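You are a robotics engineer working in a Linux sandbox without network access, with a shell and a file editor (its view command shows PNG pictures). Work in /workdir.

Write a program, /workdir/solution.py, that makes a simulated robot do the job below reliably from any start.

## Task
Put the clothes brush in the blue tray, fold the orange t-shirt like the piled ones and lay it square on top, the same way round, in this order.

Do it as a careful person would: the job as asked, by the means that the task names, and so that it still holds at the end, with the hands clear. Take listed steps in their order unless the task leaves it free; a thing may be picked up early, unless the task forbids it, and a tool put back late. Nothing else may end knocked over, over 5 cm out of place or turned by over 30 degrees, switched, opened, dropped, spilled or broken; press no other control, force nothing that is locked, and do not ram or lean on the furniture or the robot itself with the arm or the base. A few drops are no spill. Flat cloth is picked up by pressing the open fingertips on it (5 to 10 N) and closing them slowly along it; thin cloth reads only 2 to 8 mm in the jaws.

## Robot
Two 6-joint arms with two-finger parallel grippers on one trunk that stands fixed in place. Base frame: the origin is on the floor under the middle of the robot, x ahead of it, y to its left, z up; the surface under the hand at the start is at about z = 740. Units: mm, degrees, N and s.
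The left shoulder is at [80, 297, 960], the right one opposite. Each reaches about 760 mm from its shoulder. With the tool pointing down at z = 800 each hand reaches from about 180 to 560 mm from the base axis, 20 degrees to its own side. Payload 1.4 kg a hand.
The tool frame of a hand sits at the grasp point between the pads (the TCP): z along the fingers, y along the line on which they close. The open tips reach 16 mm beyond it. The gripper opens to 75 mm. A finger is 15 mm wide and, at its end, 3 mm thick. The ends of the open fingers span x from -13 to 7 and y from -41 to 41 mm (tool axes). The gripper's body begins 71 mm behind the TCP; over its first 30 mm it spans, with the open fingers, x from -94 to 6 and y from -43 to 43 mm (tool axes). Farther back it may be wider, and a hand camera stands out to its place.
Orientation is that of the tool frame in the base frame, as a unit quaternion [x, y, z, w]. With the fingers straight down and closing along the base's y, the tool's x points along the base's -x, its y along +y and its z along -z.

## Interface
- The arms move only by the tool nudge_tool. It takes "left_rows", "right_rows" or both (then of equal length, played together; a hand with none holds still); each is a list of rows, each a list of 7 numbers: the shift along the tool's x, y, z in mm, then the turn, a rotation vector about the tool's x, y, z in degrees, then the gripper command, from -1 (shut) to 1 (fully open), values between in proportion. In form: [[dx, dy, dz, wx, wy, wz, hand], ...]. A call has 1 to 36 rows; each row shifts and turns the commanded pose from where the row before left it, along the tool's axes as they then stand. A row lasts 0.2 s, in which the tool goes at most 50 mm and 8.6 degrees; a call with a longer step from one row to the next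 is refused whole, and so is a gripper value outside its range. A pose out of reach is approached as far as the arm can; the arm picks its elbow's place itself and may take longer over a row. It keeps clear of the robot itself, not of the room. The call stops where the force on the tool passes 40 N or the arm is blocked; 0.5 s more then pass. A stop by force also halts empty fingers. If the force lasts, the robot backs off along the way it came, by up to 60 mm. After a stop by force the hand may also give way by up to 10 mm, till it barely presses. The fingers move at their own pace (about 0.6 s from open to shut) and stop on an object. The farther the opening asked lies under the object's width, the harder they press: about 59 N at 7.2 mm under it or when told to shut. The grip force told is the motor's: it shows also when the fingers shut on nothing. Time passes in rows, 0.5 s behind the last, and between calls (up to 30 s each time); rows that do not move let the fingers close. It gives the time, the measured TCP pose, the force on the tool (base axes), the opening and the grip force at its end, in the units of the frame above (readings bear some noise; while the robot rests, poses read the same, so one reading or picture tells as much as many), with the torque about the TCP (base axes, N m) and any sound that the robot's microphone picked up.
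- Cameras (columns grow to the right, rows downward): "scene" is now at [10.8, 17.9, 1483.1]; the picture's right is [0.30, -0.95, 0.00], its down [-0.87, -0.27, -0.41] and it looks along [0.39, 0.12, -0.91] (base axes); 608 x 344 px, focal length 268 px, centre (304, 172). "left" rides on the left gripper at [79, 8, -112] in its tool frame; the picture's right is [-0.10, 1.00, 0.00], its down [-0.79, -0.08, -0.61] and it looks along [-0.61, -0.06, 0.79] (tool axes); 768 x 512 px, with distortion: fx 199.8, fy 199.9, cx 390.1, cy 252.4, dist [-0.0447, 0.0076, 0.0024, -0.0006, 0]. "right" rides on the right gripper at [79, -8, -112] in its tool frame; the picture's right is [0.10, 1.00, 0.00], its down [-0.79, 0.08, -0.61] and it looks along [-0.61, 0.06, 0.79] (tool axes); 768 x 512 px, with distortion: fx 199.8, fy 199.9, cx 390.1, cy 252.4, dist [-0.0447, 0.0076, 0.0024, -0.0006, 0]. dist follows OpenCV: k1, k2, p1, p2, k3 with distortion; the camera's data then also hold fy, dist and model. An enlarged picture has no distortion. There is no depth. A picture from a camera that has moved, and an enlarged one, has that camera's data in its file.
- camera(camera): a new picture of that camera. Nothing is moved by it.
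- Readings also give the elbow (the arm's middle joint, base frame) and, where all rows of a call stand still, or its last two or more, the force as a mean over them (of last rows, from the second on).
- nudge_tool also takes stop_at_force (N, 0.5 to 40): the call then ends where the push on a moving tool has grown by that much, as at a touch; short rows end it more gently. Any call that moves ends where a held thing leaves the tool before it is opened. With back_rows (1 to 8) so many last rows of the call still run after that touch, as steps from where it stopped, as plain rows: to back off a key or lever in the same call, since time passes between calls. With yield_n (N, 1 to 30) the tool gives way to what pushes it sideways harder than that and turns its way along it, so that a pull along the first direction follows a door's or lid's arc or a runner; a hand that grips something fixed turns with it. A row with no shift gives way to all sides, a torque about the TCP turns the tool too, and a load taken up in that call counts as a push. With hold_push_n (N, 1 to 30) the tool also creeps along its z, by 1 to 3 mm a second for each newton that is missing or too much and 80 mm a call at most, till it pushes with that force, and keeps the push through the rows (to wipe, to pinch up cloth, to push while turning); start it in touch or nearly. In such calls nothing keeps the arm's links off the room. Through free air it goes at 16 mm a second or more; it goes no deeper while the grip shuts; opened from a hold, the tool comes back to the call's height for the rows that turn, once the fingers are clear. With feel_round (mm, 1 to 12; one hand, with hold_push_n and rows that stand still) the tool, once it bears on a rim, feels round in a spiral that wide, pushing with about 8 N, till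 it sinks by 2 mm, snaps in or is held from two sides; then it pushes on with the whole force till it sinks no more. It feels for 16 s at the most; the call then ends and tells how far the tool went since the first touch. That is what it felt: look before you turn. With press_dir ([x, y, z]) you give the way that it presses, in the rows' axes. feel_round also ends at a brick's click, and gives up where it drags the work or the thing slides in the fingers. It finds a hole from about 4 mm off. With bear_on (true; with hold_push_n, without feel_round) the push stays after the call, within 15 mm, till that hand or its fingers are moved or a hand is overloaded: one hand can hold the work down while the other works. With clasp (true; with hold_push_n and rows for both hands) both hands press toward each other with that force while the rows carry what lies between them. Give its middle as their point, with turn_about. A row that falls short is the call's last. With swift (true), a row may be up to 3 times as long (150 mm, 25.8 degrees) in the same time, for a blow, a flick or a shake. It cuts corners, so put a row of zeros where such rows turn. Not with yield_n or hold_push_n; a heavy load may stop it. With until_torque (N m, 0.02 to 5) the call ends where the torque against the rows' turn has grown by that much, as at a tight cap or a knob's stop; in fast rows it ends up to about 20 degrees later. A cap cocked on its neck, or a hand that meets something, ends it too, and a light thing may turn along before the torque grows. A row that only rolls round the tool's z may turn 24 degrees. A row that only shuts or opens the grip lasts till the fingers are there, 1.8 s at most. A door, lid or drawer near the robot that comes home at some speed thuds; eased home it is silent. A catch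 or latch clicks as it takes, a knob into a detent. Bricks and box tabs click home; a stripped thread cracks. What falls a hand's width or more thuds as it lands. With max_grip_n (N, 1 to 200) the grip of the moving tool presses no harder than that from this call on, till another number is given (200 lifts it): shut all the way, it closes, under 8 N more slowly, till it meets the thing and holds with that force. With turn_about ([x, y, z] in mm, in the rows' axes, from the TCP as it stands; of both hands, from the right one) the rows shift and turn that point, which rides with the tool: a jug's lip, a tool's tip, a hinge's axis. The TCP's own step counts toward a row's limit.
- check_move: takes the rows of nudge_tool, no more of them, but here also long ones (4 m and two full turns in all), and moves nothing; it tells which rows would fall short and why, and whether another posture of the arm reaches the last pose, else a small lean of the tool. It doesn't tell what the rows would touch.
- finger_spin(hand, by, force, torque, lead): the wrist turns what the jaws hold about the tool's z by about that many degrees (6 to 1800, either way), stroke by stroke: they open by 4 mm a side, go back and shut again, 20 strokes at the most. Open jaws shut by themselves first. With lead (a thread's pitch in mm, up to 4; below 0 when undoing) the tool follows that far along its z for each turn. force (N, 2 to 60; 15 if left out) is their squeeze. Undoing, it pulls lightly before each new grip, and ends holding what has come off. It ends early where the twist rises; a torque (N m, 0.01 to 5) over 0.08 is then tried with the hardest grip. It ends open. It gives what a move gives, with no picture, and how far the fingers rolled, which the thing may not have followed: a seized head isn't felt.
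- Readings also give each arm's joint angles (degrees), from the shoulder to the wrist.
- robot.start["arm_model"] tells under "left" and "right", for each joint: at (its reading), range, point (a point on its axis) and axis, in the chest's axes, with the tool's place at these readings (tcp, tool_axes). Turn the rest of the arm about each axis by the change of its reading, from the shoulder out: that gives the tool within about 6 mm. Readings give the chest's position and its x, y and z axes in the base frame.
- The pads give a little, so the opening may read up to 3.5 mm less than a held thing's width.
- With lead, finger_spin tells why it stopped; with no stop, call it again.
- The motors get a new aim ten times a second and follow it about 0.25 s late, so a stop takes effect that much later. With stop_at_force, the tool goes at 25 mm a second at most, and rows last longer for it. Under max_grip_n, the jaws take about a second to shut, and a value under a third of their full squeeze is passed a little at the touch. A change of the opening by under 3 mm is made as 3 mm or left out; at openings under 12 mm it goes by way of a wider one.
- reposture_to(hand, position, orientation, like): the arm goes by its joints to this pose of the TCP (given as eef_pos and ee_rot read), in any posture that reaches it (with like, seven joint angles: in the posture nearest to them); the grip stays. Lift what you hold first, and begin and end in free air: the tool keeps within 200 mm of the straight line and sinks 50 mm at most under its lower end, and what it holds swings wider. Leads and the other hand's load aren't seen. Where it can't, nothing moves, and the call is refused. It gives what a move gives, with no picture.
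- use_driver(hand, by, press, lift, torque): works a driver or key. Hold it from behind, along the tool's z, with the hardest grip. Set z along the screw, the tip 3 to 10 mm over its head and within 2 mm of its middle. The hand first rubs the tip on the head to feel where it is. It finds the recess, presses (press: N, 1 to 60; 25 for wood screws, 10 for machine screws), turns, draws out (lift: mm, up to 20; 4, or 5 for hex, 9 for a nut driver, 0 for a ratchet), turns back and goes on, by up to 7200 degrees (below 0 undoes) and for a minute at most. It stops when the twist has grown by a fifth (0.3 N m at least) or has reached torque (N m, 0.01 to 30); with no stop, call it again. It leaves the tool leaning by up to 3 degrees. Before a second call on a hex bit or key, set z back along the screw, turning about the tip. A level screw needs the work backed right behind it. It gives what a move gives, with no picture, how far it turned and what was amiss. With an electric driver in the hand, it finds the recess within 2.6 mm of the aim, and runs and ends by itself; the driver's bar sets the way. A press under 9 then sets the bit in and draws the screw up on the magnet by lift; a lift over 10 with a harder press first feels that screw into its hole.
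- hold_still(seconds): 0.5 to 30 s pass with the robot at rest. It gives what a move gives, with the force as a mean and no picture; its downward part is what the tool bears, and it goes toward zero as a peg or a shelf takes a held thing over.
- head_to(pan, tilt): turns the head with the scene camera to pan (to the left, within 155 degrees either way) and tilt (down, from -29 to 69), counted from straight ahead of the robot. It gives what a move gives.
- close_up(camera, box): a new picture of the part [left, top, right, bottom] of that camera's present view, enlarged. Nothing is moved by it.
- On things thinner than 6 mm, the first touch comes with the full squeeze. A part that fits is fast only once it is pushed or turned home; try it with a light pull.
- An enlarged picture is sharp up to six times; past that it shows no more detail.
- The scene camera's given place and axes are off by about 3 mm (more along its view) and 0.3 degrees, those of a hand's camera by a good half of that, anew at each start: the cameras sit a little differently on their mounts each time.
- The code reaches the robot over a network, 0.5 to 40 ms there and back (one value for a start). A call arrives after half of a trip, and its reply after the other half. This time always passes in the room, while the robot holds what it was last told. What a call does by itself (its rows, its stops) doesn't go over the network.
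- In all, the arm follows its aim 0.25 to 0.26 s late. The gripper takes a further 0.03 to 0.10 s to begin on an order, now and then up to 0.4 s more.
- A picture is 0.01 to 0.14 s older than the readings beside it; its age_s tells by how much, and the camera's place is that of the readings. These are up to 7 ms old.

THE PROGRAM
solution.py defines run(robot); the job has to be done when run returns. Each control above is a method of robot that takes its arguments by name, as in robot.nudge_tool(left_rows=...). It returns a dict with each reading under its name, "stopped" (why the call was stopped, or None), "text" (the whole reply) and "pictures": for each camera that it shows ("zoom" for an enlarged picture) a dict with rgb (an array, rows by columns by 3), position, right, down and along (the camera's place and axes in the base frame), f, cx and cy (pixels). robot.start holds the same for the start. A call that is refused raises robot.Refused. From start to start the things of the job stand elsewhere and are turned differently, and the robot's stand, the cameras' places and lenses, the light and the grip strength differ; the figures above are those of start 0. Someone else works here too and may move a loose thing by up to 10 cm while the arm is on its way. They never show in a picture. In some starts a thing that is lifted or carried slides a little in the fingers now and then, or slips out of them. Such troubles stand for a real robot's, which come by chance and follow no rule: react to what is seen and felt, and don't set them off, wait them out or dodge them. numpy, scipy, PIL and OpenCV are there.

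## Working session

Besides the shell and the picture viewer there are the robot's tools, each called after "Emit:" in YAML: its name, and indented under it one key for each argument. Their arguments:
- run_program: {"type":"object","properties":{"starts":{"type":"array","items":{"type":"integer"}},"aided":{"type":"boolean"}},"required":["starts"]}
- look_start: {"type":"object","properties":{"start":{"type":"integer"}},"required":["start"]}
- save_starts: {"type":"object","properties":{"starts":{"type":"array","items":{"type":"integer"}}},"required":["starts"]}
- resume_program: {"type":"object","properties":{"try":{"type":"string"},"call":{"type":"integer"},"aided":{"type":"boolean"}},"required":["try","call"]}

Start 0 reads:
clock: 0.0
left_eef_pos: [364.9, 251.5, 952.4]
left_ee_rot: [0.001, 1.0, 0.003, 0.002]
left_contact_force: [0.0, 0.1, 0.4]
left_ft_torque: [0.01, -0.01, -0.05]
left_grip_width: 74.9
left_gripper_force: 0.1
left_joint angles: [8.1, 17.6, 0.0, 90.4, 71.8, 90.4, 8.0]
left_elbow: [159.1, 286.1, 1211.8]
right_eef_pos: [317.6, -100.4, 952.6]
right_ee_rot: [-0.003, 1.0, 0.005, 0.001]
right_contact_force: [0.5, 0.8, 0.2]
right_ft_torque: [0.0, -0.03, -0.03]
right_grip_width: 74.9
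right_gripper_force: 0.2
right_joint angles: [33.3, 19.6, 0.0, 87.7, 72.3, 89.6, 33.0]
right_elbow: [150.9, -240.0, 1208.8]
chest position: [-0.0, -0.1, 960.1]
chest axes: [[1.0, 0.0, 0.0], [0.0, 1.0, 0.0], [0.0, 0.0, 1.0]]
head pan, tilt: [17.5, 65.9]
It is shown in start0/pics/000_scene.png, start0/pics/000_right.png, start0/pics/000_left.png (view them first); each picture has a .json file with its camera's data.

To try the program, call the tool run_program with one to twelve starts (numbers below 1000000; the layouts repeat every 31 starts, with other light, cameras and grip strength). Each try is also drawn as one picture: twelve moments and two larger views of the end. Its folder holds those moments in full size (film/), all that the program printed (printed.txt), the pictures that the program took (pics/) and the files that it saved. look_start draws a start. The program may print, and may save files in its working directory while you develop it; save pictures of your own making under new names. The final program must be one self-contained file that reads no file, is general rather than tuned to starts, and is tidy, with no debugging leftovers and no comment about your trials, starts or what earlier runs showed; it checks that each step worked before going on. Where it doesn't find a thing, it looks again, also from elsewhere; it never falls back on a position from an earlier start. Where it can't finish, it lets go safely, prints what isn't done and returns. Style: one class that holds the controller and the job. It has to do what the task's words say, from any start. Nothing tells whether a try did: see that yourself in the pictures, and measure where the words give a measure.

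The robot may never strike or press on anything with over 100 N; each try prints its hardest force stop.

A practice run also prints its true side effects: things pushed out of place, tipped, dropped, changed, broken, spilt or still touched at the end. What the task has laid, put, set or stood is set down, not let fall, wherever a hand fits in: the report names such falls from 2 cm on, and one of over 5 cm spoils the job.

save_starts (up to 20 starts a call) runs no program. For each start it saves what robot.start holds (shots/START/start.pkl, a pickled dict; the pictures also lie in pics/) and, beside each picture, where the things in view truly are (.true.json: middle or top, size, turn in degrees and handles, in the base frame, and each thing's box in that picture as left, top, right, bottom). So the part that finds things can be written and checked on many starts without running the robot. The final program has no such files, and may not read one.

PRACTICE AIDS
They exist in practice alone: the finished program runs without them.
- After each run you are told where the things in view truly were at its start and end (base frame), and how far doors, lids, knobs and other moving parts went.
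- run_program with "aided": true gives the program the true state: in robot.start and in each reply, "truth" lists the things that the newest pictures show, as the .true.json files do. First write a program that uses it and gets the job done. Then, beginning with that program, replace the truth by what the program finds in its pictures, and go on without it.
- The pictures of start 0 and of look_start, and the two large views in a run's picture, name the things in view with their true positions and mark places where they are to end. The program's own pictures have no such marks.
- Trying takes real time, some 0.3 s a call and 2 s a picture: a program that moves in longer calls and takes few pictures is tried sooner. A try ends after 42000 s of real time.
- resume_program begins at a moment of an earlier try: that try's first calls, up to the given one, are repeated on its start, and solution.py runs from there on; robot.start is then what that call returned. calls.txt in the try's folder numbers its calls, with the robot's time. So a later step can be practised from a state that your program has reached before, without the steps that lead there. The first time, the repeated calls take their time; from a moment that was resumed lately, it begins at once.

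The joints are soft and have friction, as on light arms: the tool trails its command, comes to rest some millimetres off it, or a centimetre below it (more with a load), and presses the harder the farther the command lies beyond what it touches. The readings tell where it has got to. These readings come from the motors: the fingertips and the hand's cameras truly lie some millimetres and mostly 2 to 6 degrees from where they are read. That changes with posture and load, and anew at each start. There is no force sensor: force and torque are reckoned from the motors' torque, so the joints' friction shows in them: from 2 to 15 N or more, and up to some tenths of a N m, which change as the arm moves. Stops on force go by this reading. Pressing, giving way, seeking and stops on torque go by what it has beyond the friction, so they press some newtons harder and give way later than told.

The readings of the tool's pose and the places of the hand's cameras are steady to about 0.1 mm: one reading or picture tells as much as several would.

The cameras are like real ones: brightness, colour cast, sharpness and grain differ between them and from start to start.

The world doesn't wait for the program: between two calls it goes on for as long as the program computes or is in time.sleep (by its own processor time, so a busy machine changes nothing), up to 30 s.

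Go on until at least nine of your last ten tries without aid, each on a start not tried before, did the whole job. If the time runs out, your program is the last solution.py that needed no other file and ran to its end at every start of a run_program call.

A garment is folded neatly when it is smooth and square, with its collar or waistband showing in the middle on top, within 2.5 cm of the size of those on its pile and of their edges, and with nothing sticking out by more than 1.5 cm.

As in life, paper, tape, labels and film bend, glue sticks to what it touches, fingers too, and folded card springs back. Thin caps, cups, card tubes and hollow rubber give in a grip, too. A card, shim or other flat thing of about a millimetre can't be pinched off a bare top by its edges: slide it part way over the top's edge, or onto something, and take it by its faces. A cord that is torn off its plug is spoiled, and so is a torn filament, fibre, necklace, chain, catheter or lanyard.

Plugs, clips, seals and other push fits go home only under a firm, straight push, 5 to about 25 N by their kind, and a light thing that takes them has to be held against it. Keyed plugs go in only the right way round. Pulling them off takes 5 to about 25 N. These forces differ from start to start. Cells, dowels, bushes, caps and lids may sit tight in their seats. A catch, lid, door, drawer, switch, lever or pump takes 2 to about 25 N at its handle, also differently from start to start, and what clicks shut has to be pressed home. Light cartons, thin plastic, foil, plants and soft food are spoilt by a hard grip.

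```bash
cd /workdir; ls -laR . | head -50; cat start0/pics/*.json; nproc; python3 -c "import cv2, scipy, numpy; print(cv2.__version__, scipy.__version__, numpy.__version__)"
```

```text
.:
total 16
drwxr-xr-x  4 agent agent 4096 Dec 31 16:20 .
drwxr-xr-x 22 root  root  4096 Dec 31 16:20 ..
drwxr-xr-x  2 agent agent 4096 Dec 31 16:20 pics
drwxr-xr-x  3 agent agent 4096 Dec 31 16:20 start0

./pics:
total 8
drwxr-xr-x 2 agent agent 4096 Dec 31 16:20 .
drwxr-xr-x 4 agent agent 4096 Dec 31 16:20 ..

./start0:
total 12
drwxr-xr-x 3 agent agent 4096 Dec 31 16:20 .
drwxr-xr-x 4 agent agent 4096 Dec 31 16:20 ..
drwxr-xr-x 2 agent agent 4096 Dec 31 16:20 pics

./start0/pics:
total 1344
drwxr-xr-x 2 agent agent   4096 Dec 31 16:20 .
drwxr-xr-x 3 agent agent   4096 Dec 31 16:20 ..
-rw-r--r-- 1 agent agent    275 Jan  1  1970 000_left.json
-rw-r--r-- 1 agent agent 520446 Jan  1  1970 000_left.png
-rw-r--r-- 1 agent agent    276 Jan  1  1970 000_right.json
-rw-r--r-- 1 agent agent 491871 Jan  1  1970 000_right.png
-rw-r--r-- 1 agent agent    194 Jan  1  1970 000_scene.json
-rw-r--r-- 1 agent agent 333297 Jan  1  1970 000_scene.png
{"position": [285.6, 259.1, 1064.5], "right": [0.0999, 0.995, 0.0059], "down": [0.7848, -0.0824, 0.6142], "along": [0.6116, -0.0567, -0.7892], "f": 199.8, "cx": 390.1, "cy": 252.4, "fy": 199.9, "dist": [-0.0447, 0.0076, 0.0024, -0.0006, 0], "model": "radial", "age_s": 0.032}{"position": [239.0, -108.7, 1064.6], "right": [-0.1025, 0.9947, 0.0086], "down": [0.7867, 0.0758, 0.6127], "along": [0.6088, 0.0696, -0.7903], "f": 199.8, "cx": 390.1, "cy": 252.4, "fy": 199.9, "dist": [-0.0447, 0.0076, 0.0024, -0.0006, 0], "model": "radial", "age_s": 0.043}{"position": [10.8, 17.9, 1483.1], "right": [0.3004, -0.9538, 0.0], "down": [-0.8707, -0.2743, -0.4082], "along":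 [0.3893, 0.1226, -0.9129], "f": 268.2, "cx": 304.0, "cy": 172.0, "age_s": 0.022}2
4.12.0 1.16.1 2.3.5
```

View /workdir/start0/pics/000_scene.png

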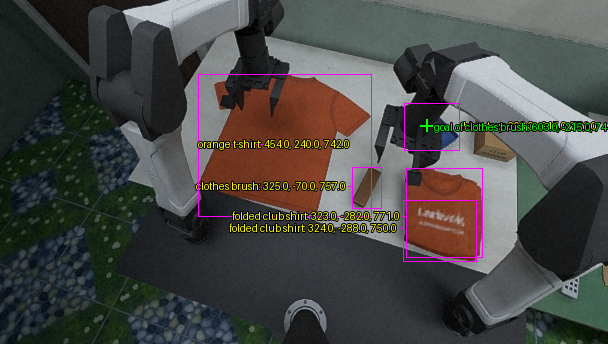

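View /workdir/start0/pics/000_right.png

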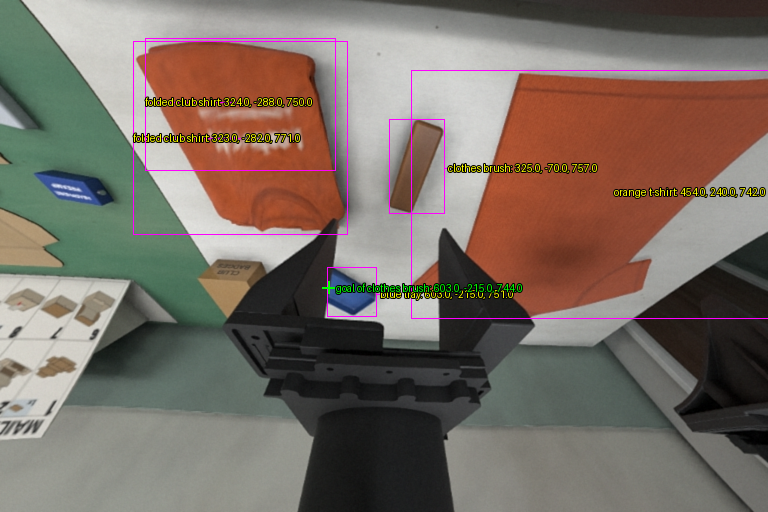

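View /workdir/start0/pics/000_left.png

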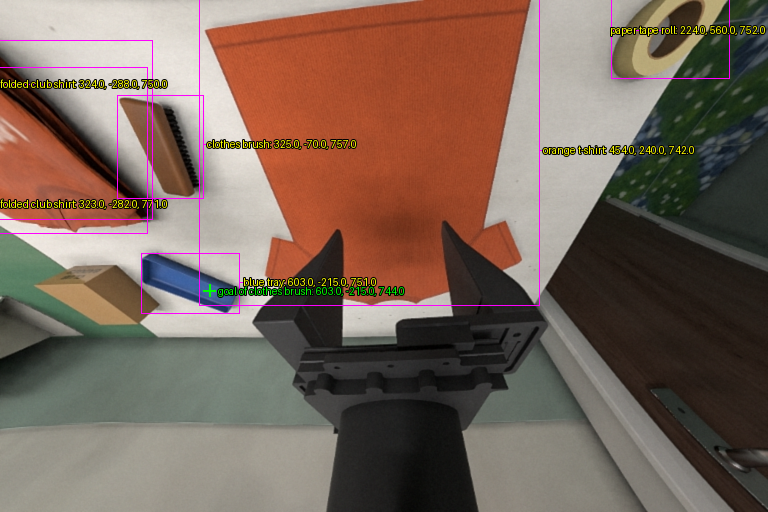

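Emit:
save_starts:
  starts: [0,1,2,3,4,5,6,7,8,9,10,11,12,13,14,15,16,17,18,19]

```text
shots/0: start.pkl, pics/000_scene.true.json, pics/000_right.true.json, pics/000_left.true.json
shots/1: start.pkl, pics/000_scene.true.json, pics/000_right.true.json, pics/000_left.true.json
shots/2: start.pkl, pics/000_scene.true.json, pics/000_right.true.json, pics/000_left.true.json
shots/3: start.pkl, pics/000_scene.true.json, pics/000_right.true.json, pics/000_left.true.json
shots/4: start.pkl, pics/000_scene.true.json, pics/000_right.true.json, pics/000_left.true.json
shots/5: start.pkl, pics/000_scene.true.json, pics/000_right.true.json, pics/000_left.true.json
shots/6: start.pkl, pics/000_scene.true.json, pics/000_right.true.json, pics/000_left.true.json
shots/7: start.pkl, pics/000_scene.true.json, pics/000_right.true.json, pics/000_left.true.json
shots/8: start.pkl, pics/000_scene.true.json, pics/000_right.true.json, pics/000_left.true.json
shots/9: start.pkl, pics/000_scene.true.json, pics/000_right.true.json, pics/000_left.true.json
shots/10: start.pkl, pics/000_scene.true.json, pics/000_right.true.json, pics/000_left.true.json
shots/11: start.pkl, pics/000_scene.true.json, pics/000_right.true.json, pics/000_left.true.json
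shots/12: start.pkl, pics/000_scene.true.json, pics/000_right.true.json, pics/000_left.true.json
shots/13: start.pkl, pics/000_scene.true.json, pics/000_right.true.json, pics/000_left.true.json
shots/14: start.pkl, pics/000_scene.true.json, pics/000_right.true.json, pics/000_left.true.json
shots/15: start.pkl, pics/000_scene.true.json, pics/000_right.true.json, pics/000_left.true.json
shots/16: start.pkl, pics/000_scene.true.json, pics/000_right.true.json, pics/000_left.true.json
shots/17: start.pkl, pics/000_scene.true.json, pics/000_right.true.json, pics/000_left.true.json
shots/18: start.pkl, pics/000_scene.true.json, pics/000_right.true.json, pics/000_left.true.json
shots/19: start.pkl, pics/000_scene.true.json, pics/000_right.true.json, pics/000_left.true.json
```

Emit:
look_start:
  start: 1

```text
clock: 0.0
left_eef_pos: [307.9, 132.4, 995.4]
left_ee_rot: [0.003, 1.0, 0.002, 0.005]
left_contact_force: [0.7, 0.5, 0.4]
left_ft_torque: [-0.01, 0.0, 0.02]
left_grip_width: 75.1
left_gripper_force: 0.0
left_joint angles: [30.1, 13.9, 0.0, 85.3, 80.3, 90.4, 29.9]
left_elbow: [131.9, 258.1, 1216.2]
right_eef_pos: [346.3, -187.5, 951.6]
right_ee_rot: [-0.001, 1.0, 0.003, -0.002]
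right_contact_force: [-0.2, -1.0, -0.1]
right_ft_torque: [0.01, -0.02, 0.02]
right_grip_width: 75.1
right_gripper_force: 0.1
right_joint angles: [18.6, 17.2, 0.0, 91.2, 71.7, 89.5, 18.5]
right_elbow: [153.2, -269.1, 1212.0]
chest position: [-0.1, 0.1, 960.0]
chest axes: [[1.0, -0.0002, 0.0], [0.0002, 1.0, 0.0], [0.0, 0.0, 1.0]]
head pan, tilt: [12.0, 65.8]
pictures: runs/002_start1/pics/000_scene.png, runs/002_start1/pics/000_right.png, runs/002_start1/pics/000_left.png
```

Emit:
save_starts:
  starts: [20,21,22,23,24,25,26,27,28,29,30]

```text
shots/20: start.pkl, pics/000_scene.true.json, pics/000_right.true.json, pics/000_left.true.json
shots/21: start.pkl, pics/000_scene.true.json, pics/000_right.true.json, pics/000_left.true.json
shots/22: start.pkl, pics/000_scene.true.json, pics/000_right.true.json, pics/000_left.true.json
shots/23: start.pkl, pics/000_scene.true.json, pics/000_right.true.json, pics/000_left.true.json
shots/24: start.pkl, pics/000_scene.true.json, pics/000_right.true.json, pics/000_left.true.json
shots/25: start.pkl, pics/000_scene.true.json, pics/000_right.true.json, pics/000_left.true.json
shots/26: start.pkl, pics/000_scene.true.json, pics/000_right.true.json, pics/000_left.true.json
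shots/27: start.pkl, pics/000_scene.true.json, pics/000_right.true.json, pics/000_left.true.json
shots/28: start.pkl, pics/000_scene.true.json, pics/000_right.true.json, pics/000_left.true.json
shots/29: start.pkl, pics/000_scene.true.json, pics/000_right.true.json, pics/000_left.true.json
shots/30: start.pkl, pics/000_scene.true.json, pics/000_right.true.json, pics/000_left.true.json
```

```bash
cd /workdir; ls; ls shots/0 shots/0/pics; cat shots/0/pics/000_scene.true.json; python3 -c "
import pickle,numpy as np
d=pickle.load(open('shots/0/start.pkl','rb'))
for k,v in d.items():
    if k=='pictures':
        for c,p in v.items(): print(c,{a:(b.shape if hasattr(b,'shape') and b.ndim>1 else b) for a,b in p.items()})
    else: print(k,v)
"
```

```text
pics
runs
shots
start0
shots/0:
pics
start.pkl

shots/0/pics:
000_left.json
000_left.png
000_left.true.json
000_right.json
000_right.png
000_right.true.json
000_scene.json
000_scene.png
000_scene.true.json
{"time_s": 0.0, "things": [{"name": "clothes brush", "centre": [325.0, -70.0, 757.0], "size": [124.0, 40.0, 34.0], "yaw": 168.0, "tilt": 0, "foot_top_z": [740.0, 774.0], "box": [352, 167, 381, 208]}, {"name": "tee tray", "top": [603.0, -215.0, 744.0], "size": [179.0, 89.0], "yaw": -129.0}, {"name": "orange t-shirt", "centre": [454.0, 240.0, 742.0], "corners": [[595.0, -27.0, 743.0], [567.0, 521.0, 743.0], [185.0, 409.0, 743.0], [204.0, 45.0, 742.0]], "top_z": 747.0, "own_corners": [[204.0, 45.0, 742.0], [185.0, 409.0, 743.0], [567.0, 521.0, 743.0], [595.0, -27.0, 743.0]], "lies_open": 1.0, "neck": [678.0, 252.0, 742.0], "box": [198, 74, 371, 216]}, {"name": "folded club shirt", "centre": [323.0, -282.0, 771.0], "size": [215.0, 244.0, 21.0], "yaw": -86.0, "tilt": 0, "foot_top_z": [761.0, 781.0], "box": [406, 168, 482, 257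]}, {"name": "folded club shirt", "centre": [324.0, -288.0, 750.0], "size": [215.0, 244.0, 21.0], "yaw": -89.0, "tilt": 0, "foot_top_z": [738.0, 762.0], "box": [403, 200, 476, 261]}, {"name": "blue tray", "centre": [603.0, -215.0, 751.0], "size": [185.0, 95.0, 22.0], "yaw": -129.0, "tilt": 0, "foot_top_z": [740.0, 762.0], "box": [404, 103, 459, 150]}, {"name": "paper tape roll", "centre": [224.0, 560.0, 752.0], "size": [68.0, 68.0, 25.0], "yaw": -90.0, "tilt": 0, "foot_top_z": [740.0, 765.0]}]}stopped None
text clock: 0.0
left_eef_pos: [364.9, 251.5, 952.4]
left_ee_rot: [0.001, 1.0, 0.003, 0.002]
left_contact_force: [0.0, 0.1, 0.4]
left_ft_torque: [0.01, -0.01, -0.05]
left_grip_width: 74.9
left_gripper_force: 0.1
left_joint angles: [8.1, 17.6, 0.0, 90.4, 71.8, 90.4, 8.0]
left_elbow: [159.1, 286.1, 1211.8]
right_eef_pos: [317.6, -100.4, 952.6]
right_ee_rot: [-0.003, 1.0, 0.005, 0.001]
right_contact_force: [0.5, 0.8, 0.2]
right_ft_torque: [0.0, -0.03, -0.03]
right_grip_width: 74.9
right_gripper_force: 0.2
right_joint angles: [33.3, 19.6, 0.0, 87.7, 72.3, 89.6, 33.0]
right_elbow: [150.9, -240.0, 1208.8]
chest position: [-0.0, -0.1, 960.1]
chest axes: [[1.0, 0.0, 0.0], [0.0, 1.0, 0.0], [0.0, 0.0, 1.0]]
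head pan, tilt: [17.5, 65.9]
clock 0.0
left_eef_pos [364.9, 251.5, 952.4]
left_ee_rot [0.001, 1.0, 0.003, 0.002]
left_contact_force [0.0, 0.1, 0.4]
left_ft_torque [0.01, -0.01, -0.05]
left_grip_width 74.9
left_gripper_force 0.1
left_joint angles [8.1, 17.6, 0.0, 90.4, 71.8, 90.4, 8.0]
left_elbow [159.1, 286.1, 1211.8]
right_eef_pos [317.6, -100.4, 952.6]
right_ee_rot [-0.003, 1.0, 0.005, 0.001]
right_contact_force [0.5, 0.8, 0.2]
right_ft_torque [0.0, -0.03, -0.03]
right_grip_width 74.9
right_gripper_force 0.2
right_joint angles [33.3, 19.6, 0.0, 87.7, 72.3, 89.6, 33.0]
right_elbow [150.9, -240.0, 1208.8]
chest position [-0.0, -0.1, 960.1]
chest axes [[1.0, 0.0, 0.0], [0.0, 1.0, 0.0], [0.0, 0.0, 1.0]]
head pan, tilt [17.5, 65.9]
scene {'position': array([  10.8,   17.9, 1483.1]), 'right': array([ 0.3004, -0.9538,  0.    ]), 'down': array([-0.8707, -0.2743, -0.4082]), 'along': array([ 0.3893,  0.1226, -0.9129]), 'f': 268.2, 'cx': 304.0, 'cy': 172.0, 'age_s': 0.022, 'rgb': (344, 608, 3)}
right {'position': array([ 239. , -108.7, 1064.6]), 'right': array([-0.1025,  0.9947,  0.0086]), 'down': array([0.7867, 0.0758, 0.6127]), 'along': array([ 0.6088,  0.0696, -0.7903]), 'f': 199.8, 'cx': 390.1, 'cy': 252.4, 'fy': 199.9, 'dist': array([-0.0447,  0.0076,  0.0024, -0.0006,  0.    ]), 'model': 'radial', 'age_s': 0.043, 'rgb': (512, 768, 3)}
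left {'position': array([ 285.6,  259.1, 1064.5]), 'right': array([0.0999, 0.995 , 0.0059]), 'down': array([ 0.7848, -0.0824,  0.6142]), 'along': array([ 0.6116, -0.0567, -0.7892]), 'f': 199.8, 'cx': 390.1, 'cy': 252.4, 'fy': 199.9, 'dist': array([-0.0447,  0.0076,  0.0024, -0.0006,  0.    ]), 'model': 'radial', 'age_s': 0.032, 'rgb': (512, 768, 3)}
arm_model {'left': {'at': [8.13, 17.64, 0.0, 90.39, 71.8, 90.42, 8.0], 'range': [[-148.0, 173.0], [-88.0, 118.0], [0.0, 0.0], [2.0, 175.0], [-88.0, 88.0], [2.0, 178.0], [-118.0, 118.0]], 'point': [[60.0, 300.0, -40.9], [79.8, 297.1, 0.0], [79.8, 297.1, 0.0], [159.0, 285.8, 251.6], [408.0, 250.3, 232.8], [447.3, 244.7, 158.9], [408.4, 250.5, 123.5]], 'axis': [[0.0, 0.0, -1.0], [0.1414, 0.99, 0.0], [0.0, 0.0, 0.0], [0.1414, 0.99, 0.0], [0.1414, 0.99, 0.0], [0.99, -0.1414, 0.0031], [-0.0041, -0.0068, 1.0]], 'slides': [False, False, False, False, False, False, False], 'tcp': [364.9, 251.5, -7.6], 'tool_axes': [[-1.0, 0.0022, -0.0041], [0.0022, 1.0, 0.0068], [0.0041, 0.0068, -1.0]]}, 'right': {'at': [33.33, 19.6, 0.0, 87.75, 72.3, 89.55, 33.03], 'range': [[-148.0, 173.0], [-88.0, 118.0], [0.0, 0.0], [2.0, 175.0], [-88.0, 88.0], [2.0, 178.0], [-118.0, 118.0]], 'point': [[60.0, -300.0, -40.9], [76.7, -289.0, 0.0], [76.7, -289.0, 0.0], [150.7, -240.3, 248.7], [361.0, -102.0, 232.9], [394.4, -80.1, 159.2], [361.5, -101.5, 123.6]], 'axis': [[0.0, 0.0, 1.0], [-0.5494, 0.8356, 0.0], [0.0, 0.0, 0.0], [-0.5494, 0.8356, 0.0], [-0.5494, 0.8356, 0.0], [-0.8356, -0.5494, -0.0062], [0.0009, 0.0099, -1.0]], 'slides': [False, False, False, False, False, False, False], 'tcp': [317.6, -100.4, -7.4], 'tool_axes': [[-1.0, -0.0052, -0.0009], [-0.0052, 0.9999, 0.0099], [0.0009, 0.0099, -1.0]]}}
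```

```bash
cd /workdir; mkdir -p dev; cat > dev/summ.py <<'E'
import json,pickle,numpy as np
from PIL import Image, ImageDraw
for s in range(31):
    th={}
    lst=[]
    for c in ['scene','left','right']:
        for t in json.load(open(f'shots/{s}/pics/000_{c}.true.json'))['things']:
            k=(t['name'],tuple(t.get('centre',t.get('top'))))
            if k not in th: th[k]=t
    d=pickle.load(open(f'shots/{s}/start.pkl','rb'))
    print('==',s,d['left_eef_pos'],d['right_eef_pos'],d['head pan, tilt'],d['chest position'], d['pictures']['scene']['f'])
    for k,t in th.items():
        if 'corners' in t: print('   ',t['name'],t['centre'],t['own_corners'],'neck',t['neck'],t['top_z'])
        elif t['name']!='tee tray': print('   ',t['name'],t.get('centre',t.get('top')),t.get('size'),t.get('yaw'),t.get('foot_top_z'))
for g in range(0,31,8):
    W=Image.new('RGB',(608*2,344*4))
    for i,s in enumerate(range(g,min(g+8,31))):
        im=Image.open(f'shots/{s}/pics/000_scene.png').convert('RGB'); ImageDraw.Draw(im).text((5,5),str(s),fill=(255,255,0))
        W.paste(im,((i%2)*608,(i//2)*344))
    W.save(f'dev/m{g}.png')
E
python3 dev/summ.py
```

```text
== 0 [364.9, 251.5, 952.4] [317.6, -100.4, 952.6] [17.5, 65.9] [-0.0, -0.1, 960.1] 268.2
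    clothes brush [325.0, -70.0, 757.0] [124.0, 40.0, 34.0] 168.0 [740.0, 774.0]
    orange t-shirt [454.0, 240.0, 742.0] [[204.0, 45.0, 742.0], [185.0, 409.0, 743.0], [567.0, 521.0, 743.0], [595.0, -27.0, 743.0]] neck [678.0, 252.0, 742.0] 747.0
    folded club shirt [323.0, -282.0, 771.0] [215.0, 244.0, 21.0] -86.0 [761.0, 781.0]
    folded club shirt [324.0, -288.0, 750.0] [215.0, 244.0, 21.0] -89.0 [738.0, 762.0]
    blue tray [603.0, -215.0, 751.0] [185.0, 95.0, 22.0] -129.0 [740.0, 762.0]
    paper tape roll [224.0, 560.0, 752.0] [68.0, 68.0, 25.0] -90.0 [740.0, 765.0]
== 1 [307.9, 132.4, 995.4] [346.3, -187.5, 951.6] [12.0, 65.8] [-0.1, 0.1, 960.0] 269.6
    clothes brush [270.0, -142.0, 757.0] [124.0, 40.0, 34.0] -10.0 [740.0, 774.0]
    orange t-shirt [454.0, 190.0, 742.0] [[204.0, -5.0, 742.0], [185.0, 359.0, 743.0], [567.0, 471.0, 743.0], [595.0, -77.0, 743.0]] neck [678.0, 202.0, 742.0] 747.0
    folded club shirt [310.0, -307.0, 771.0] [215.0, 244.0, 21.0] -86.0 [761.0, 781.0]
    folded club shirt [311.0, -313.0, 750.0] [215.0, 244.0, 21.0] -89.0 [738.0, 762.0]
    blue tray [542.0, -237.0, 751.0] [185.0, 95.0, 22.0] -95.0 [740.0, 762.0]
    badge carton [614.0, -470.0, 770.0] [100.0, 140.0, 60.0] -90.0 [740.0, 800.0]
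== 2 [270.0, 37.0, 990.1] [304.6, -251.2, 995.4] [7.4, 65.4] [-0.0, -0.1, 960.0] 281.5
    clothes brush [413.0, -229.0, 757.0] [124.0, 40.0, 34.0] -29.0 [740.0, 774.0]
    orange t-shirt [454.0, 90.0, 742.0] [[204.0, -105.0, 742.0], [185.0, 259.0, 743.0], [567.0, 371.0, 743.0], [595.0, -177.0, 743.0]] neck [678.0, 102.0, 742.0] 747.0
    folded club shirt [304.0, -424.0, 771.0] [215.0, 244.0, 21.0] -90.0 [761.0, 781.0]
    folded club shirt [301.0, -433.0, 750.0] [215.0, 244.0, 21.0] -92.0 [738.0, 762.0]
    blue tray [602.0, -343.0, 751.0] [185.0, 95.0, 22.0] -57.0 [740.0, 762.0]
    paper tape roll [224.0, 410.0, 752.0] [68.0, 68.0, 25.0] -90.0 [740.0, 765.0]
== 3 [320.7, 101.4, 952.5] [337.4, -205.3, 952.1] [-0.3, 60.8] [-0.1, -0.0, 959.9] 228.6
    clothes brush [233.0, -166.0, 757.0] [124.0, 40.0, 34.0] 8.0 [740.0, 774.0]
    orange t-shirt [454.0, 140.0, 742.0] [[204.0, -55.0, 742.0], [185.0, 309.0, 743.0], [567.0, 421.0, 743.0], [595.0, -127.0, 743.0]] neck [678.0, 152.0, 742.0] 747.0
    folded club shirt [322.0, -346.0, 771.0] [215.0, 244.0, 21.0] -84.0 [761.0, 781.0]
    folded club shirt [325.0, -350.0, 750.0] [215.0, 244.0, 21.0] -87.0 [738.0, 762.0]
    blue tray [600.0, -259.0, 751.0] [185.0, 95.0, 22.0] -84.0 [740.0, 762.0]
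    paper tape roll [224.0, 460.0, 752.0] [68.0, 68.0, 25.0] -90.0 [740.0, 765.0]
== 4 [340.3, 200.2, 976.3] [322.7, -81.2, 952.4] [9.3, 60.5] [-0.2, -0.0, 959.9] 286.2
    clothes brush [381.0, -35.0, 757.0] [124.0, 40.0, 34.0] -47.0 [740.0, 774.0]
    orange t-shirt [554.0, 240.0, 742.0] [[304.0, 45.0, 742.0], [285.0, 409.0, 743.0], [667.0, 521.0, 743.0], [695.0, -27.0, 743.0]] neck [778.0, 252.0, 742.0] 747.0
    folded club shirt [412.0, -257.0, 771.0] [215.0, 244.0, 21.0] -87.0 [761.0, 781.0]
    folded club shirt [411.0, -264.0, 750.0] [215.0, 244.0, 21.0] -90.0 [738.0, 762.0]
    blue tray [636.0, -230.0, 751.0] [185.0, 95.0, 22.0] -93.0 [740.0, 762.0]
    paper tape roll [324.0, 560.0, 752.0] [68.0, 68.0, 25.0] -90.0 [740.0, 765.0]
== 5 [344.7, 197.2, 975.6] [315.0, -109.7, 952.4] [7.4, 55.2] [-0.2, -0.0, 959.9] 227.5
    clothes brush [395.0, -33.0, 757.0] [124.0, 40.0, 34.0] 177.0 [740.0, 774.0]
    orange t-shirt [554.0, 240.0, 742.0] [[304.0, 45.0, 742.0], [285.0, 409.0, 743.0], [667.0, 521.0, 743.0], [695.0, -27.0, 743.0]] neck [778.0, 252.0, 742.0] 747.0
    folded club shirt [421.0, -230.0, 771.0] [215.0, 244.0, 21.0] -83.0 [761.0, 781.0]
    folded club shirt [424.0, -234.0, 750.0] [215.0, 244.0, 21.0] -86.0 [738.0, 762.0]
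    blue tray [640.0, -183.0, 751.0] [185.0, 95.0, 22.0] -87.0 [740.0, 762.0]
    paper tape roll [324.0, 560.0, 752.0] [68.0, 68.0, 25.0] -90.0 [740.0, 765.0]
== 6 [289.6, 165.3, 1015.2] [317.9, -98.1, 952.5] [23.0, 63.7] [-0.2, 0.0, 960.1] 254.1
    clothes brush [371.0, -77.0, 757.0] [124.0, 40.0, 34.0] -11.0 [740.0, 774.0]
    orange t-shirt [504.0, 240.0, 742.0] [[254.0, 45.0, 742.0], [235.0, 409.0, 743.0], [617.0, 521.0, 743.0], [645.0, -27.0, 743.0]] neck [728.0, 252.0, 742.0] 747.0
    folded club shirt [364.0, -304.0, 771.0] [215.0, 244.0, 21.0] -89.0 [761.0, 781.0]
    folded club shirt [361.0, -312.0, 750.0] [215.0, 244.0, 21.0] -91.0 [738.0, 762.0]
    blue tray [705.0, -185.0, 751.0] [185.0, 95.0, 22.0] -68.0 [740.0, 762.0]
== 7 [350.4, 183.3, 952.2] [313.3, -118.6, 952.5] [17.2, 63.8] [0.1, 0.1, 960.0] 235.9
    clothes brush [299.0, -67.0, 757.0] [124.0, 40.0, 34.0] -25.0 [740.0, 774.0]
    orange t-shirt [504.0, 240.0, 742.0] [[254.0, 45.0, 742.0], [235.0, 409.0, 743.0], [617.0, 521.0, 743.0], [645.0, -27.0, 743.0]] neck [728.0, 252.0, 742.0] 747.0
    folded club shirt [365.0, -274.0, 771.0] [215.0, 244.0, 21.0] -87.0 [761.0, 781.0]
    folded club shirt [365.0, -280.0, 750.0] [215.0, 244.0, 21.0] -90.0 [738.0, 762.0]
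    blue tray [603.0, -201.0, 751.0] [185.0, 95.0, 22.0] -108.0 [740.0, 762.0]
    paper tape roll [274.0, 560.0, 752.0] [68.0, 68.0, 25.0] -90.0 [740.0, 765.0]
== 8 [259.1, 91.3, 995.7] [359.0, -162.6, 952.6] [-1.7, 54.5] [-0.1, 0.1, 960.1] 235.7
    clothes brush [395.0, -131.0, 757.0] [124.0, 40.0, 34.0] -5.0 [740.0, 774.0]
    orange t-shirt [467.0, 119.0, 742.0] [[215.0, -74.0, 742.0], [200.0, 291.0, 743.0], [582.0, 399.0, 743.0], [605.0, -150.0, 743.0]] neck [691.0, 129.0, 742.0] 747.0
    folded club shirt [318.0, -365.0, 771.0] [215.0, 244.0, 21.0] -89.0 [761.0, 781.0]
    folded club shirt [315.0, -373.0, 750.0] [215.0, 244.0, 21.0] -91.0 [738.0, 762.0]
    blue tray [581.0, -311.0, 751.0] [185.0, 95.0, 22.0] -95.0 [740.0, 762.0]
    paper tape roll [224.0, 460.0, 752.0] [68.0, 68.0, 25.0] -90.0 [740.0, 765.0]
== 9 [305.5, 129.0, 951.5] [357.6, -168.7, 952.4] [9.0, 65.4] [-0.1, 0.1, 959.9] 263.7
    clothes brush [415.0, -200.0, 757.0] [124.0, 40.0, 34.0] -17.0 [740.0, 774.0]
    orange t-shirt [454.0, 140.0, 742.0] [[204.0, -55.0, 742.0], [185.0, 309.0, 743.0], [567.0, 421.0, 743.0], [595.0, -127.0, 743.0]] neck [678.0, 152.0, 742.0] 747.0
    folded club shirt [307.0, -395.0, 771.0] [215.0, 244.0, 21.0] -88.0 [761.0, 781.0]
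    folded club shirt [306.0, -402.0, 750.0] [215.0, 244.0, 21.0] -90.0 [738.0, 762.0]
    blue tray [617.0, -274.0, 751.0] [185.0, 95.0, 22.0] -105.0 [740.0, 762.0]
    paper tape roll [224.0, 460.0, 752.0] [68.0, 68.0, 25.0] -90.0 [740.0, 765.0]
== 10 [293.8, 158.4, 991.7] [263.3, -71.6, 977.8] [18.6, 61.7] [-0.1, -0.0, 960.1] 262.3
    clothes brush [348.0, -11.0, 757.0] [124.0, 40.0, 34.0] 12.0 [740.0, 774.0]
    orange t-shirt [504.0, 240.0, 742.0] [[254.0, 45.0, 742.0], [235.0, 409.0, 743.0], [617.0, 521.0, 743.0], [645.0, -27.0, 743.0]] neck [728.0, 252.0, 742.0] 747.0
    folded club shirt [362.0, -289.0, 771.0] [215.0, 244.0, 21.0] -89.0 [761.0, 781.0]
    folded club shirt [360.0, -297.0, 750.0] [215.0, 244.0, 21.0] -92.0 [738.0, 762.0]
    blue tray [599.0, -212.0, 751.0] [185.0, 95.0, 22.0] -114.0 [740.0, 762.0]
== 11 [299.5, 147.4, 1024.9] [312.8, -113.8, 952.7] [17.9, 66.2] [-0.1, 0.0, 960.0] 253.1
    clothes brush [251.0, -50.0, 757.0] [124.0, 40.0, 34.0] -2.0 [740.0, 774.0]
    orange t-shirt [454.0, 240.0, 742.0] [[204.0, 45.0, 742.0], [185.0, 409.0, 743.0], [567.0, 521.0, 743.0], [595.0, -27.0, 743.0]] neck [678.0, 252.0, 742.0] 747.0
    folded club shirt [325.0, -258.0, 771.0] [215.0, 244.0, 21.0] -89.0 [761.0, 781.0]
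    folded club shirt [323.0, -266.0, 750.0] [215.0, 244.0, 21.0] -91.0 [738.0, 762.0]
    blue tray [611.0, -224.0, 751.0] [185.0, 95.0, 22.0] -123.0 [740.0, 762.0]
== 12 [347.4, 189.3, 952.0] [321.2, -94.6, 952.6] [17.4, 59.8] [-0.0, 0.0, 959.9] 256.7
    clothes brush [362.0, -49.0, 757.0] [124.0, 40.0, 34.0] 12.0 [740.0, 774.0]
    orange t-shirt [554.0, 290.0, 742.0] [[304.0, 95.0, 742.0], [285.0, 459.0, 743.0], [667.0, 571.0, 743.0], [695.0, 23.0, 743.0]] neck [778.0, 302.0, 742.0] 747.0
    folded club shirt [419.0, -221.0, 771.0] [215.0, 244.0, 21.0] -87.0 [761.0, 781.0]
    folded club shirt [419.0, -227.0, 750.0] [215.0, 244.0, 21.0] -89.0 [738.0, 762.0]
    blue tray [700.0, -183.0, 751.0] [185.0, 95.0, 22.0] -103.0 [740.0, 762.0]
== 13 [301.5, 140.8, 1019.9] [319.6, -97.7, 952.6] [20.3, 63.4] [-0.1, 0.0, 960.1] 213.2
    clothes brush [342.0, -4.0, 757.0] [124.0, 40.0, 34.0] -3.0 [740.0, 774.0]
    orange t-shirt [504.0, 240.0, 742.0] [[254.0, 45.0, 742.0], [235.0, 409.0, 743.0], [617.0, 521.0, 743.0], [645.0, -27.0, 743.0]] neck [728.0, 252.0, 742.0] 747.0
    folded club shirt [373.0, -271.0, 771.0] [215.0, 244.0, 21.0] -86.0 [761.0, 781.0]
    folded club shirt [374.0, -277.0, 750.0] [215.0, 244.0, 21.0] -89.0 [738.0, 762.0]
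    blue tray [624.0, -212.0, 751.0] [185.0, 95.0, 22.0] -85.0 [740.0, 762.0]
== 14 [339.9, 199.4, 952.4] [365.7, -463.5, 952.8] [13.2, 68.8] [0.1, -0.1, 959.9] 209.6
    clothes brush [355.0, 24.0, 757.0] [124.0, 40.0, 34.0] 30.0 [740.0, 774.0]
    orange t-shirt [539.0, 275.0, 742.0] [[290.0, 78.0, 742.0], [269.0, 443.0, 743.0], [650.0, 557.0, 743.0], [681.0, 9.0, 743.0]] neck [763.0, 288.0, 742.0] 747.0
    remote [349.0, -570.0, 749.0] [108.0, 37.0, 18.0] -10.0 [740.0, 758.0]
    preamp [489.0, -580.0, 751.0] [74.0, 44.0, 22.0] -98.0 [740.0, 762.0]
    folded club shirt [415.0, -218.0, 771.0] [215.0, 244.0, 21.0] -90.0 [761.0, 781.0]
    folded club shirt [413.0, -227.0, 750.0] [215.0, 244.0, 21.0] -92.0 [738.0, 762.0]
    mailer left inner wall [406.0, -691.0, 741.0] None None None
    mailer left wall top [406.0, -725.0, 741.0] None None None
    mailer left outer wall [406.0, -760.0, 741.0] None None None
    mailer left front ear [317.0, -769.0, 741.0] None None None
    mailer left back ear [495.0, -769.0, 741.0] None None None
    badge carton [714.0, -370.0, 770.0] [100.0, 140.0, 60.0] -90.0 [740.0, 800.0]
    blue tray [627.0, -171.0, 751.0] [185.0, 95.0, 22.0] -95.0 [740.0, 762.0]
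    mailer left lid wing [586.0, -780.0, 741.0] None None None
== 15 [296.4, 155.4, 1002.1] [305.1, -138.2, 1017.8] [15.1, 59.4] [0.0, -0.1, 960.0] 211.9
    clothes brush [300.0, -65.0, 757.0] [124.0, 40.0, 34.0] -31.0 [740.0, 774.0]
    orange t-shirt [504.0, 190.0, 742.0] [[254.0, -5.0, 742.0], [235.0, 359.0, 743.0], [617.0, 471.0, 743.0], [645.0, -77.0, 743.0]] neck [728.0, 202.0, 742.0] 747.0
    folded club shirt [374.0, -306.0, 771.0] [215.0, 244.0, 21.0] -91.0 [761.0, 781.0]
    folded club shirt [371.0, -316.0, 750.0] [215.0, 244.0, 21.0] -94.0 [738.0, 762.0]
    blue tray [612.0, -261.0, 751.0] [185.0, 95.0, 22.0] -103.0 [740.0, 762.0]
    paper tape roll [274.0, 510.0, 752.0] [68.0, 68.0, 25.0] -90.0 [740.0, 765.0]
== 16 [265.6, 59.9, 991.4] [277.0, -573.7, 953.6] [-2.8, 61.7] [-0.2, 0.1, 959.9] 233.3
    clothes brush [456.0, -222.0, 757.0] [124.0, 40.0, 34.0] -4.0 [740.0, 774.0]
    orange t-shirt [494.0, 74.0, 742.0] [[246.0, -124.0, 742.0], [223.0, 240.0, 743.0], [604.0, 356.0, 743.0], [638.0, -192.0, 743.0]] neck [718.0, 88.0, 742.0] 747.0
    folded club shirt [366.0, -425.0, 771.0] [215.0, 244.0, 21.0] -89.0 [761.0, 781.0]
    folded club shirt [364.0, -433.0, 750.0] [215.0, 244.0, 21.0] -91.0 [738.0, 762.0]
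    remote [299.0, -770.0, 749.0] [108.0, 37.0, 18.0] -10.0 [740.0, 758.0]
    preamp [439.0, -780.0, 751.0] [74.0, 44.0, 22.0] -98.0 [740.0, 762.0]
    mailer left inner wall [356.0, -891.0, 741.0] None None None
    mailer left wall top [356.0, -925.0, 741.0] None None None
    paper tape roll [274.0, 410.0, 752.0] [68.0, 68.0, 25.0] -90.0 [740.0, 765.0]
    badge carton [664.0, -570.0, 770.0] [100.0, 140.0, 60.0] -90.0 [740.0, 800.0]
    blue tray [609.0, -375.0, 751.0] [185.0, 95.0, 22.0] -94.0 [740.0, 762.0]
    mailer left outer wall [356.0, -960.0, 741.0] None None None
== 17 [308.7, 123.7, 952.4] [290.9, -161.9, 995.6] [5.0, 63.5] [0.1, -0.1, 960.1] 268.1
    clothes brush [397.0, -96.0, 757.0] [124.0, 40.0, 34.0] -2.0 [740.0, 774.0]
    orange t-shirt [454.0, 140.0, 742.0] [[204.0, -55.0, 742.0], [185.0, 309.0, 743.0], [567.0, 421.0, 743.0], [595.0, -127.0, 743.0]] neck [678.0, 152.0, 742.0] 747.0
    folded club shirt [316.0, -367.0, 771.0] [215.0, 244.0, 21.0] -88.0 [761.0, 781.0]
    folded club shirt [315.0, -374.0, 750.0] [215.0, 244.0, 21.0] -90.0 [738.0, 762.0]
    blue tray [530.0, -252.0, 751.0] [185.0, 95.0, 22.0] -93.0 [740.0, 762.0]
    paper tape roll [224.0, 460.0, 752.0] [68.0, 68.0, 25.0] -90.0 [740.0, 765.0]
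== 18 [266.9, 51.0, 987.3] [323.4, -226.3, 999.6] [9.3, 63.2] [0.1, -0.0, 960.1] 281.2
    clothes brush [426.0, -173.0, 757.0] [124.0, 40.0, 34.0] -28.0 [740.0, 774.0]
    orange t-shirt [500.0, 72.0, 742.0] [[252.0, -126.0, 742.0], [229.0, 238.0, 743.0], [609.0, 354.0, 743.0], [644.0, -193.0, 743.0]] neck [724.0, 86.0, 742.0] 747.0
    folded club shirt [356.0, -413.0, 771.0] [215.0, 244.0, 21.0] -88.0 [761.0, 781.0]
    folded club shirt [355.0, -420.0, 750.0] [215.0, 244.0, 21.0] -90.0 [738.0, 762.0]
    blue tray [612.0, -322.0, 751.0] [185.0, 95.0, 22.0] -96.0 [740.0, 762.0]
    paper tape roll [274.0, 410.0, 752.0] [68.0, 68.0, 25.0] -90.0 [740.0, 765.0]
== 19 [349.8, 183.5, 953.1] [316.3, -102.3, 951.8] [20.3, 65.8] [0.1, -0.0, 960.1] 256.8
    clothes brush [316.0, -85.0, 757.0] [124.0, 40.0, 34.0] -172.0 [740.0, 774.0]
    orange t-shirt [454.0, 240.0, 742.0] [[204.0, 45.0, 742.0], [185.0, 409.0, 743.0], [567.0, 521.0, 743.0], [595.0, -27.0, 743.0]] neck [678.0, 252.0, 742.0] 747.0
    folded club shirt [306.0, -269.0, 771.0] [215.0, 244.0, 21.0] -87.0 [761.0, 781.0]
    folded club shirt [305.0, -276.0, 750.0] [215.0, 244.0, 21.0] -90.0 [738.0, 762.0]
    blue tray [542.0, -168.0, 751.0] [185.0, 95.0, 22.0] -74.0 [740.0, 762.0]
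    paper tape roll [224.0, 560.0, 752.0] [68.0, 68.0, 25.0] -90.0 [740.0, 765.0]
== 20 [312.4, 115.0, 977.5] [299.2, -148.0, 982.6] [11.3, 63.7] [-0.0, -0.1, 960.4] 224.5
    clothes brush [322.0, -185.0, 757.0] [124.0, 40.0, 34.0] -36.0 [740.0, 774.0]
    orange t-shirt [454.0, 140.0, 742.0] [[204.0, -55.0, 742.0], [185.0, 309.0, 743.0], [567.0, 421.0, 743.0], [595.0, -127.0, 743.0]] neck [678.0, 152.0, 742.0] 747.0
    folded club shirt [316.0, -389.0, 771.0] [215.0, 244.0, 21.0] -82.0 [761.0, 781.0]
    folded club shirt [318.0, -392.0, 750.0] [215.0, 244.0, 21.0] -85.0 [738.0, 762.0]
    blue tray [550.0, -260.0, 751.0] [185.0, 95.0, 22.0] -90.0 [740.0, 762.0]
    paper tape roll [224.0, 460.0, 752.0] [68.0, 68.0, 25.0] -90.0 [740.0, 765.0]
== 21 [317.1, 102.3, 953.1] [304.1, -137.3, 979.6] [8.7, 63.5] [0.0, -0.1, 959.9] 218.3
    clothes brush [333.0, -129.0, 757.0] [124.0, 40.0, 34.0] -9.0 [740.0, 774.0]
    orange t-shirt [504.0, 190.0, 742.0] [[254.0, -5.0, 742.0], [235.0, 359.0, 743.0], [617.0, 471.0, 743.0], [645.0, -77.0, 743.0]] neck [728.0, 202.0, 742.0] 747.0
    folded club shirt [370.0, -341.0, 771.0] [215.0, 244.0, 21.0] -94.0 [761.0, 781.0]
    folded club shirt [367.0, -352.0, 750.0] [215.0, 244.0, 21.0] -97.0 [738.0, 762.0]
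    blue tray [589.0, -308.0, 751.0] [185.0, 95.0, 22.0] -95.0 [740.0, 762.0]
== 22 [283.8, 177.1, 1018.5] [268.5, -57.2, 1008.1] [16.3, 62.3] [0.1, -0.1, 960.1] 258.3
    clothes brush [345.0, -53.0, 757.0] [124.0, 40.0, 34.0] 24.0 [740.0, 774.0]
    orange t-shirt [460.0, 222.0, 742.0] [[215.0, 20.0, 742.0], [187.0, 384.0, 742.0], [566.0, 505.0, 743.0], [608.0, -42.0, 743.0]] neck [683.0, 239.0, 742.0] 747.0
    folded club shirt [322.0, -258.0, 771.0] [215.0, 244.0, 21.0] -87.0 [761.0, 781.0]
    folded club shirt [321.0, -265.0, 750.0] [215.0, 244.0, 21.0] -90.0 [738.0, 762.0]
    blue tray [548.0, -186.0, 751.0] [185.0, 95.0, 22.0] -93.0 [740.0, 762.0]
== 23 [357.8, 166.1, 952.7] [280.8, -436.5, 987.3] [31.3, 67.5] [0.0, 0.2, 960.0] 246.6
    clothes brush [375.0, -69.0, 757.0] [124.0, 40.0, 34.0] 23.0 [740.0, 774.0]
    orange t-shirt [554.0, 240.0, 742.0] [[304.0, 45.0, 742.0], [285.0, 409.0, 743.0], [667.0, 521.0, 743.0], [695.0, -27.0, 743.0]] neck [778.0, 252.0, 742.0] 747.0
    folded club shirt [414.0, -285.0, 771.0] [215.0, 244.0, 21.0] -85.0 [761.0, 781.0]
    remote [349.0, -620.0, 749.0] [108.0, 37.0, 18.0] -10.0 [740.0, 758.0]
    folded club shirt [416.0, -291.0, 750.0] [215.0, 244.0, 21.0] -88.0 [738.0, 762.0]
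    preamp [489.0, -630.0, 751.0] [74.0, 44.0, 22.0] -98.0 [740.0, 762.0]
    mailer left inner wall [406.0, -741.0, 741.0] None None None
    mailer left wall top [406.0, -775.0, 741.0] None None None
    paper tape roll [324.0, 560.0, 752.0] [68.0, 68.0, 25.0] -90.0 [740.0, 765.0]
== 24 [277.8, 185.4, 1012.3] [325.5, -74.3, 952.9] [21.7, 62.5] [0.1, -0.0, 960.0] 277.5
    clothes brush [405.0, 44.0, 757.0] [124.0, 40.0, 34.0] 11.0 [740.0, 774.0]
    orange t-shirt [504.0, 290.0, 742.0] [[254.0, 95.0, 742.0], [235.0, 459.0, 743.0], [617.0, 571.0, 743.0], [645.0, 23.0, 743.0]] neck [728.0, 302.0, 742.0] 747.0
    folded club shirt [366.0, -231.0, 771.0] [215.0, 244.0, 21.0] -87.0 [761.0, 781.0]
    folded club shirt [366.0, -238.0, 750.0] [215.0, 244.0, 21.0] -90.0 [738.0, 762.0]
    blue tray [627.0, -124.0, 751.0] [185.0, 95.0, 22.0] -91.0 [740.0, 762.0]
== 25 [337.3, 207.6, 982.7] [257.9, -91.6, 1002.5] [26.3, 66.9] [-0.0, 0.0, 959.9] 221.1
    clothes brush [297.0, -68.0, 757.0] [124.0, 40.0, 34.0] 3.0 [740.0, 774.0]
    orange t-shirt [454.0, 240.0, 742.0] [[204.0, 45.0, 742.0], [185.0, 409.0, 743.0], [567.0, 521.0, 743.0], [595.0, -27.0, 743.0]] neck [678.0, 252.0, 742.0] 747.0
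    folded club shirt [320.0, -272.0, 771.0] [215.0, 244.0, 21.0] -84.0 [761.0, 781.0]
    folded club shirt [322.0, -277.0, 750.0] [215.0, 244.0, 21.0] -87.0 [738.0, 762.0]
    blue tray [550.0, -153.0, 751.0] [185.0, 95.0, 22.0] -104.0 [740.0, 762.0]
    paper tape roll [224.0, 560.0, 752.0] [68.0, 68.0, 25.0] -90.0 [740.0, 765.0]
== 26 [319.9, 229.9, 1019.3] [256.7, -92.3, 1011.5] [16.3, 64.1] [0.1, 0.0, 960.0] 209.9
    clothes brush [337.0, -71.0, 757.0] [124.0, 40.0, 34.0] 160.0 [740.0, 774.0]
    orange t-shirt [454.0, 240.0, 742.0] [[204.0, 45.0, 742.0], [185.0, 409.0, 743.0], [567.0, 521.0, 743.0], [595.0, -27.0, 743.0]] neck [678.0, 252.0, 742.0] 747.0
    folded club shirt [310.0, -267.0, 771.0] [215.0, 244.0, 21.0] -91.0 [761.0, 781.0]
    folded club shirt [308.0, -276.0, 750.0] [215.0, 244.0, 21.0] -94.0 [738.0, 762.0]
    paper tape roll [224.0, 560.0, 752.0] [68.0, 68.0, 25.0] -90.0 [740.0, 765.0]
== 27 [339.5, 201.2, 951.3] [271.6, -40.0, 952.4] [12.0, 67.3] [-0.2, 0.0, 959.8] 247.0
    clothes brush [264.0, -2.0, 757.0] [124.0, 40.0, 34.0] -3.0 [740.0, 774.0]
    orange t-shirt [454.0, 240.0, 742.0] [[204.0, 45.0, 742.0], [185.0, 409.0, 743.0], [567.0, 521.0, 743.0], [595.0, -27.0, 743.0]] neck [678.0, 252.0, 742.0] 747.0
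    folded club shirt [310.0, -253.0, 771.0] [215.0, 244.0, 21.0] -90.0 [761.0, 781.0]
    folded club shirt [307.0, -262.0, 750.0] [215.0, 244.0, 21.0] -93.0 [738.0, 762.0]
    blue tray [558.0, -204.0, 751.0] [185.0, 95.0, 22.0] -64.0 [740.0, 762.0]
    paper tape roll [224.0, 560.0, 752.0] [68.0, 68.0, 25.0] -90.0 [740.0, 765.0]
== 28 [337.3, 245.7, 952.4] [366.7, -460.9, 950.4] [32.9, 64.4] [-0.1, -0.1, 960.0] 215.4
    clothes brush [448.0, 19.0, 757.0] [124.0, 40.0, 34.0] -27.0 [740.0, 774.0]
    orange t-shirt [504.0, 290.0, 742.0] [[254.0, 95.0, 742.0], [235.0, 459.0, 743.0], [617.0, 571.0, 743.0], [645.0, 23.0, 743.0]] neck [728.0, 302.0, 742.0] 747.0
    remote [299.0, -570.0, 749.0] [108.0, 37.0, 18.0] -10.0 [740.0, 758.0]
    preamp [439.0, -580.0, 751.0] [74.0, 44.0, 22.0] -98.0 [740.0, 762.0]
    folded club shirt [368.0, -219.0, 771.0] [215.0, 244.0, 21.0] -83.0 [761.0, 781.0]
    mailer left inner wall [356.0, -691.0, 741.0] None None None
    folded club shirt [371.0, -223.0, 750.0] [215.0, 244.0, 21.0] -86.0 [738.0, 762.0]
    mailer left wall top [356.0, -725.0, 741.0] None None None
    badge carton [664.0, -370.0, 770.0] [100.0, 140.0, 60.0] -90.0 [740.0, 800.0]
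    mailer left outer wall [356.0, -760.0, 741.0] None None None
    mailer left back ear [445.0, -769.0, 741.0] None None None
    mailer left front ear [267.0, -769.0, 741.0] None None None
    mailer left lid wing [536.0, -780.0, 741.0] None None None
    paper tape roll [274.0, 610.0, 752.0] [68.0, 68.0, 25.0] -90.0 [740.0, 765.0]
== 29 [353.8, 179.8, 953.0] [302.5, -142.6, 992.2] [10.9, 63.4] [0.2, 0.1, 960.1] 244.8
    clothes brush [300.0, -107.0, 757.0] [124.0, 40.0, 34.0] -39.0 [740.0, 774.0]
    orange t-shirt [454.0, 190.0, 742.0] [[204.0, -5.0, 742.0], [185.0, 359.0, 743.0], [567.0, 471.0, 743.0], [595.0, -77.0, 743.0]] neck [678.0, 202.0, 742.0] 747.0
    folded club shirt [314.0, -306.0, 771.0] [215.0, 244.0, 21.0] -91.0 [761.0, 781.0]
    folded club shirt [312.0, -316.0, 750.0] [215.0, 244.0, 21.0] -93.0 [738.0, 762.0]
    paper tape roll [224.0, 510.0, 752.0] [68.0, 68.0, 25.0] -90.0 [740.0, 765.0]
    blue tray [624.0, -210.0, 751.0] [185.0, 95.0, 22.0] -104.0 [740.0, 762.0]
== 30 [292.9, 159.1, 1025.4] [318.0, -104.1, 982.3] [3.0, 61.5] [-0.0, -0.0, 959.9] 205.7
    clothes brush [388.0, -111.0, 757.0] [124.0, 40.0, 34.0] -23.0 [740.0, 774.0]
    orange t-shirt [469.0, 222.0, 742.0] [[217.0, 30.0, 742.0], [202.0, 394.0, 743.0], [585.0, 502.0, 743.0], [607.0, -47.0, 743.0]] neck [693.0, 231.0, 742.0] 747.0
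    folded club shirt [320.0, -296.0, 771.0] [215.0, 244.0, 21.0] -94.0 [761.0, 781.0]
    folded club shirt [317.0, -308.0, 750.0] [215.0, 244.0, 21.0] -97.0 [738.0, 762.0]
    blue tray [562.0, -202.0, 751.0] [185.0, 95.0, 22.0] -82.0 [740.0, 762.0]
```

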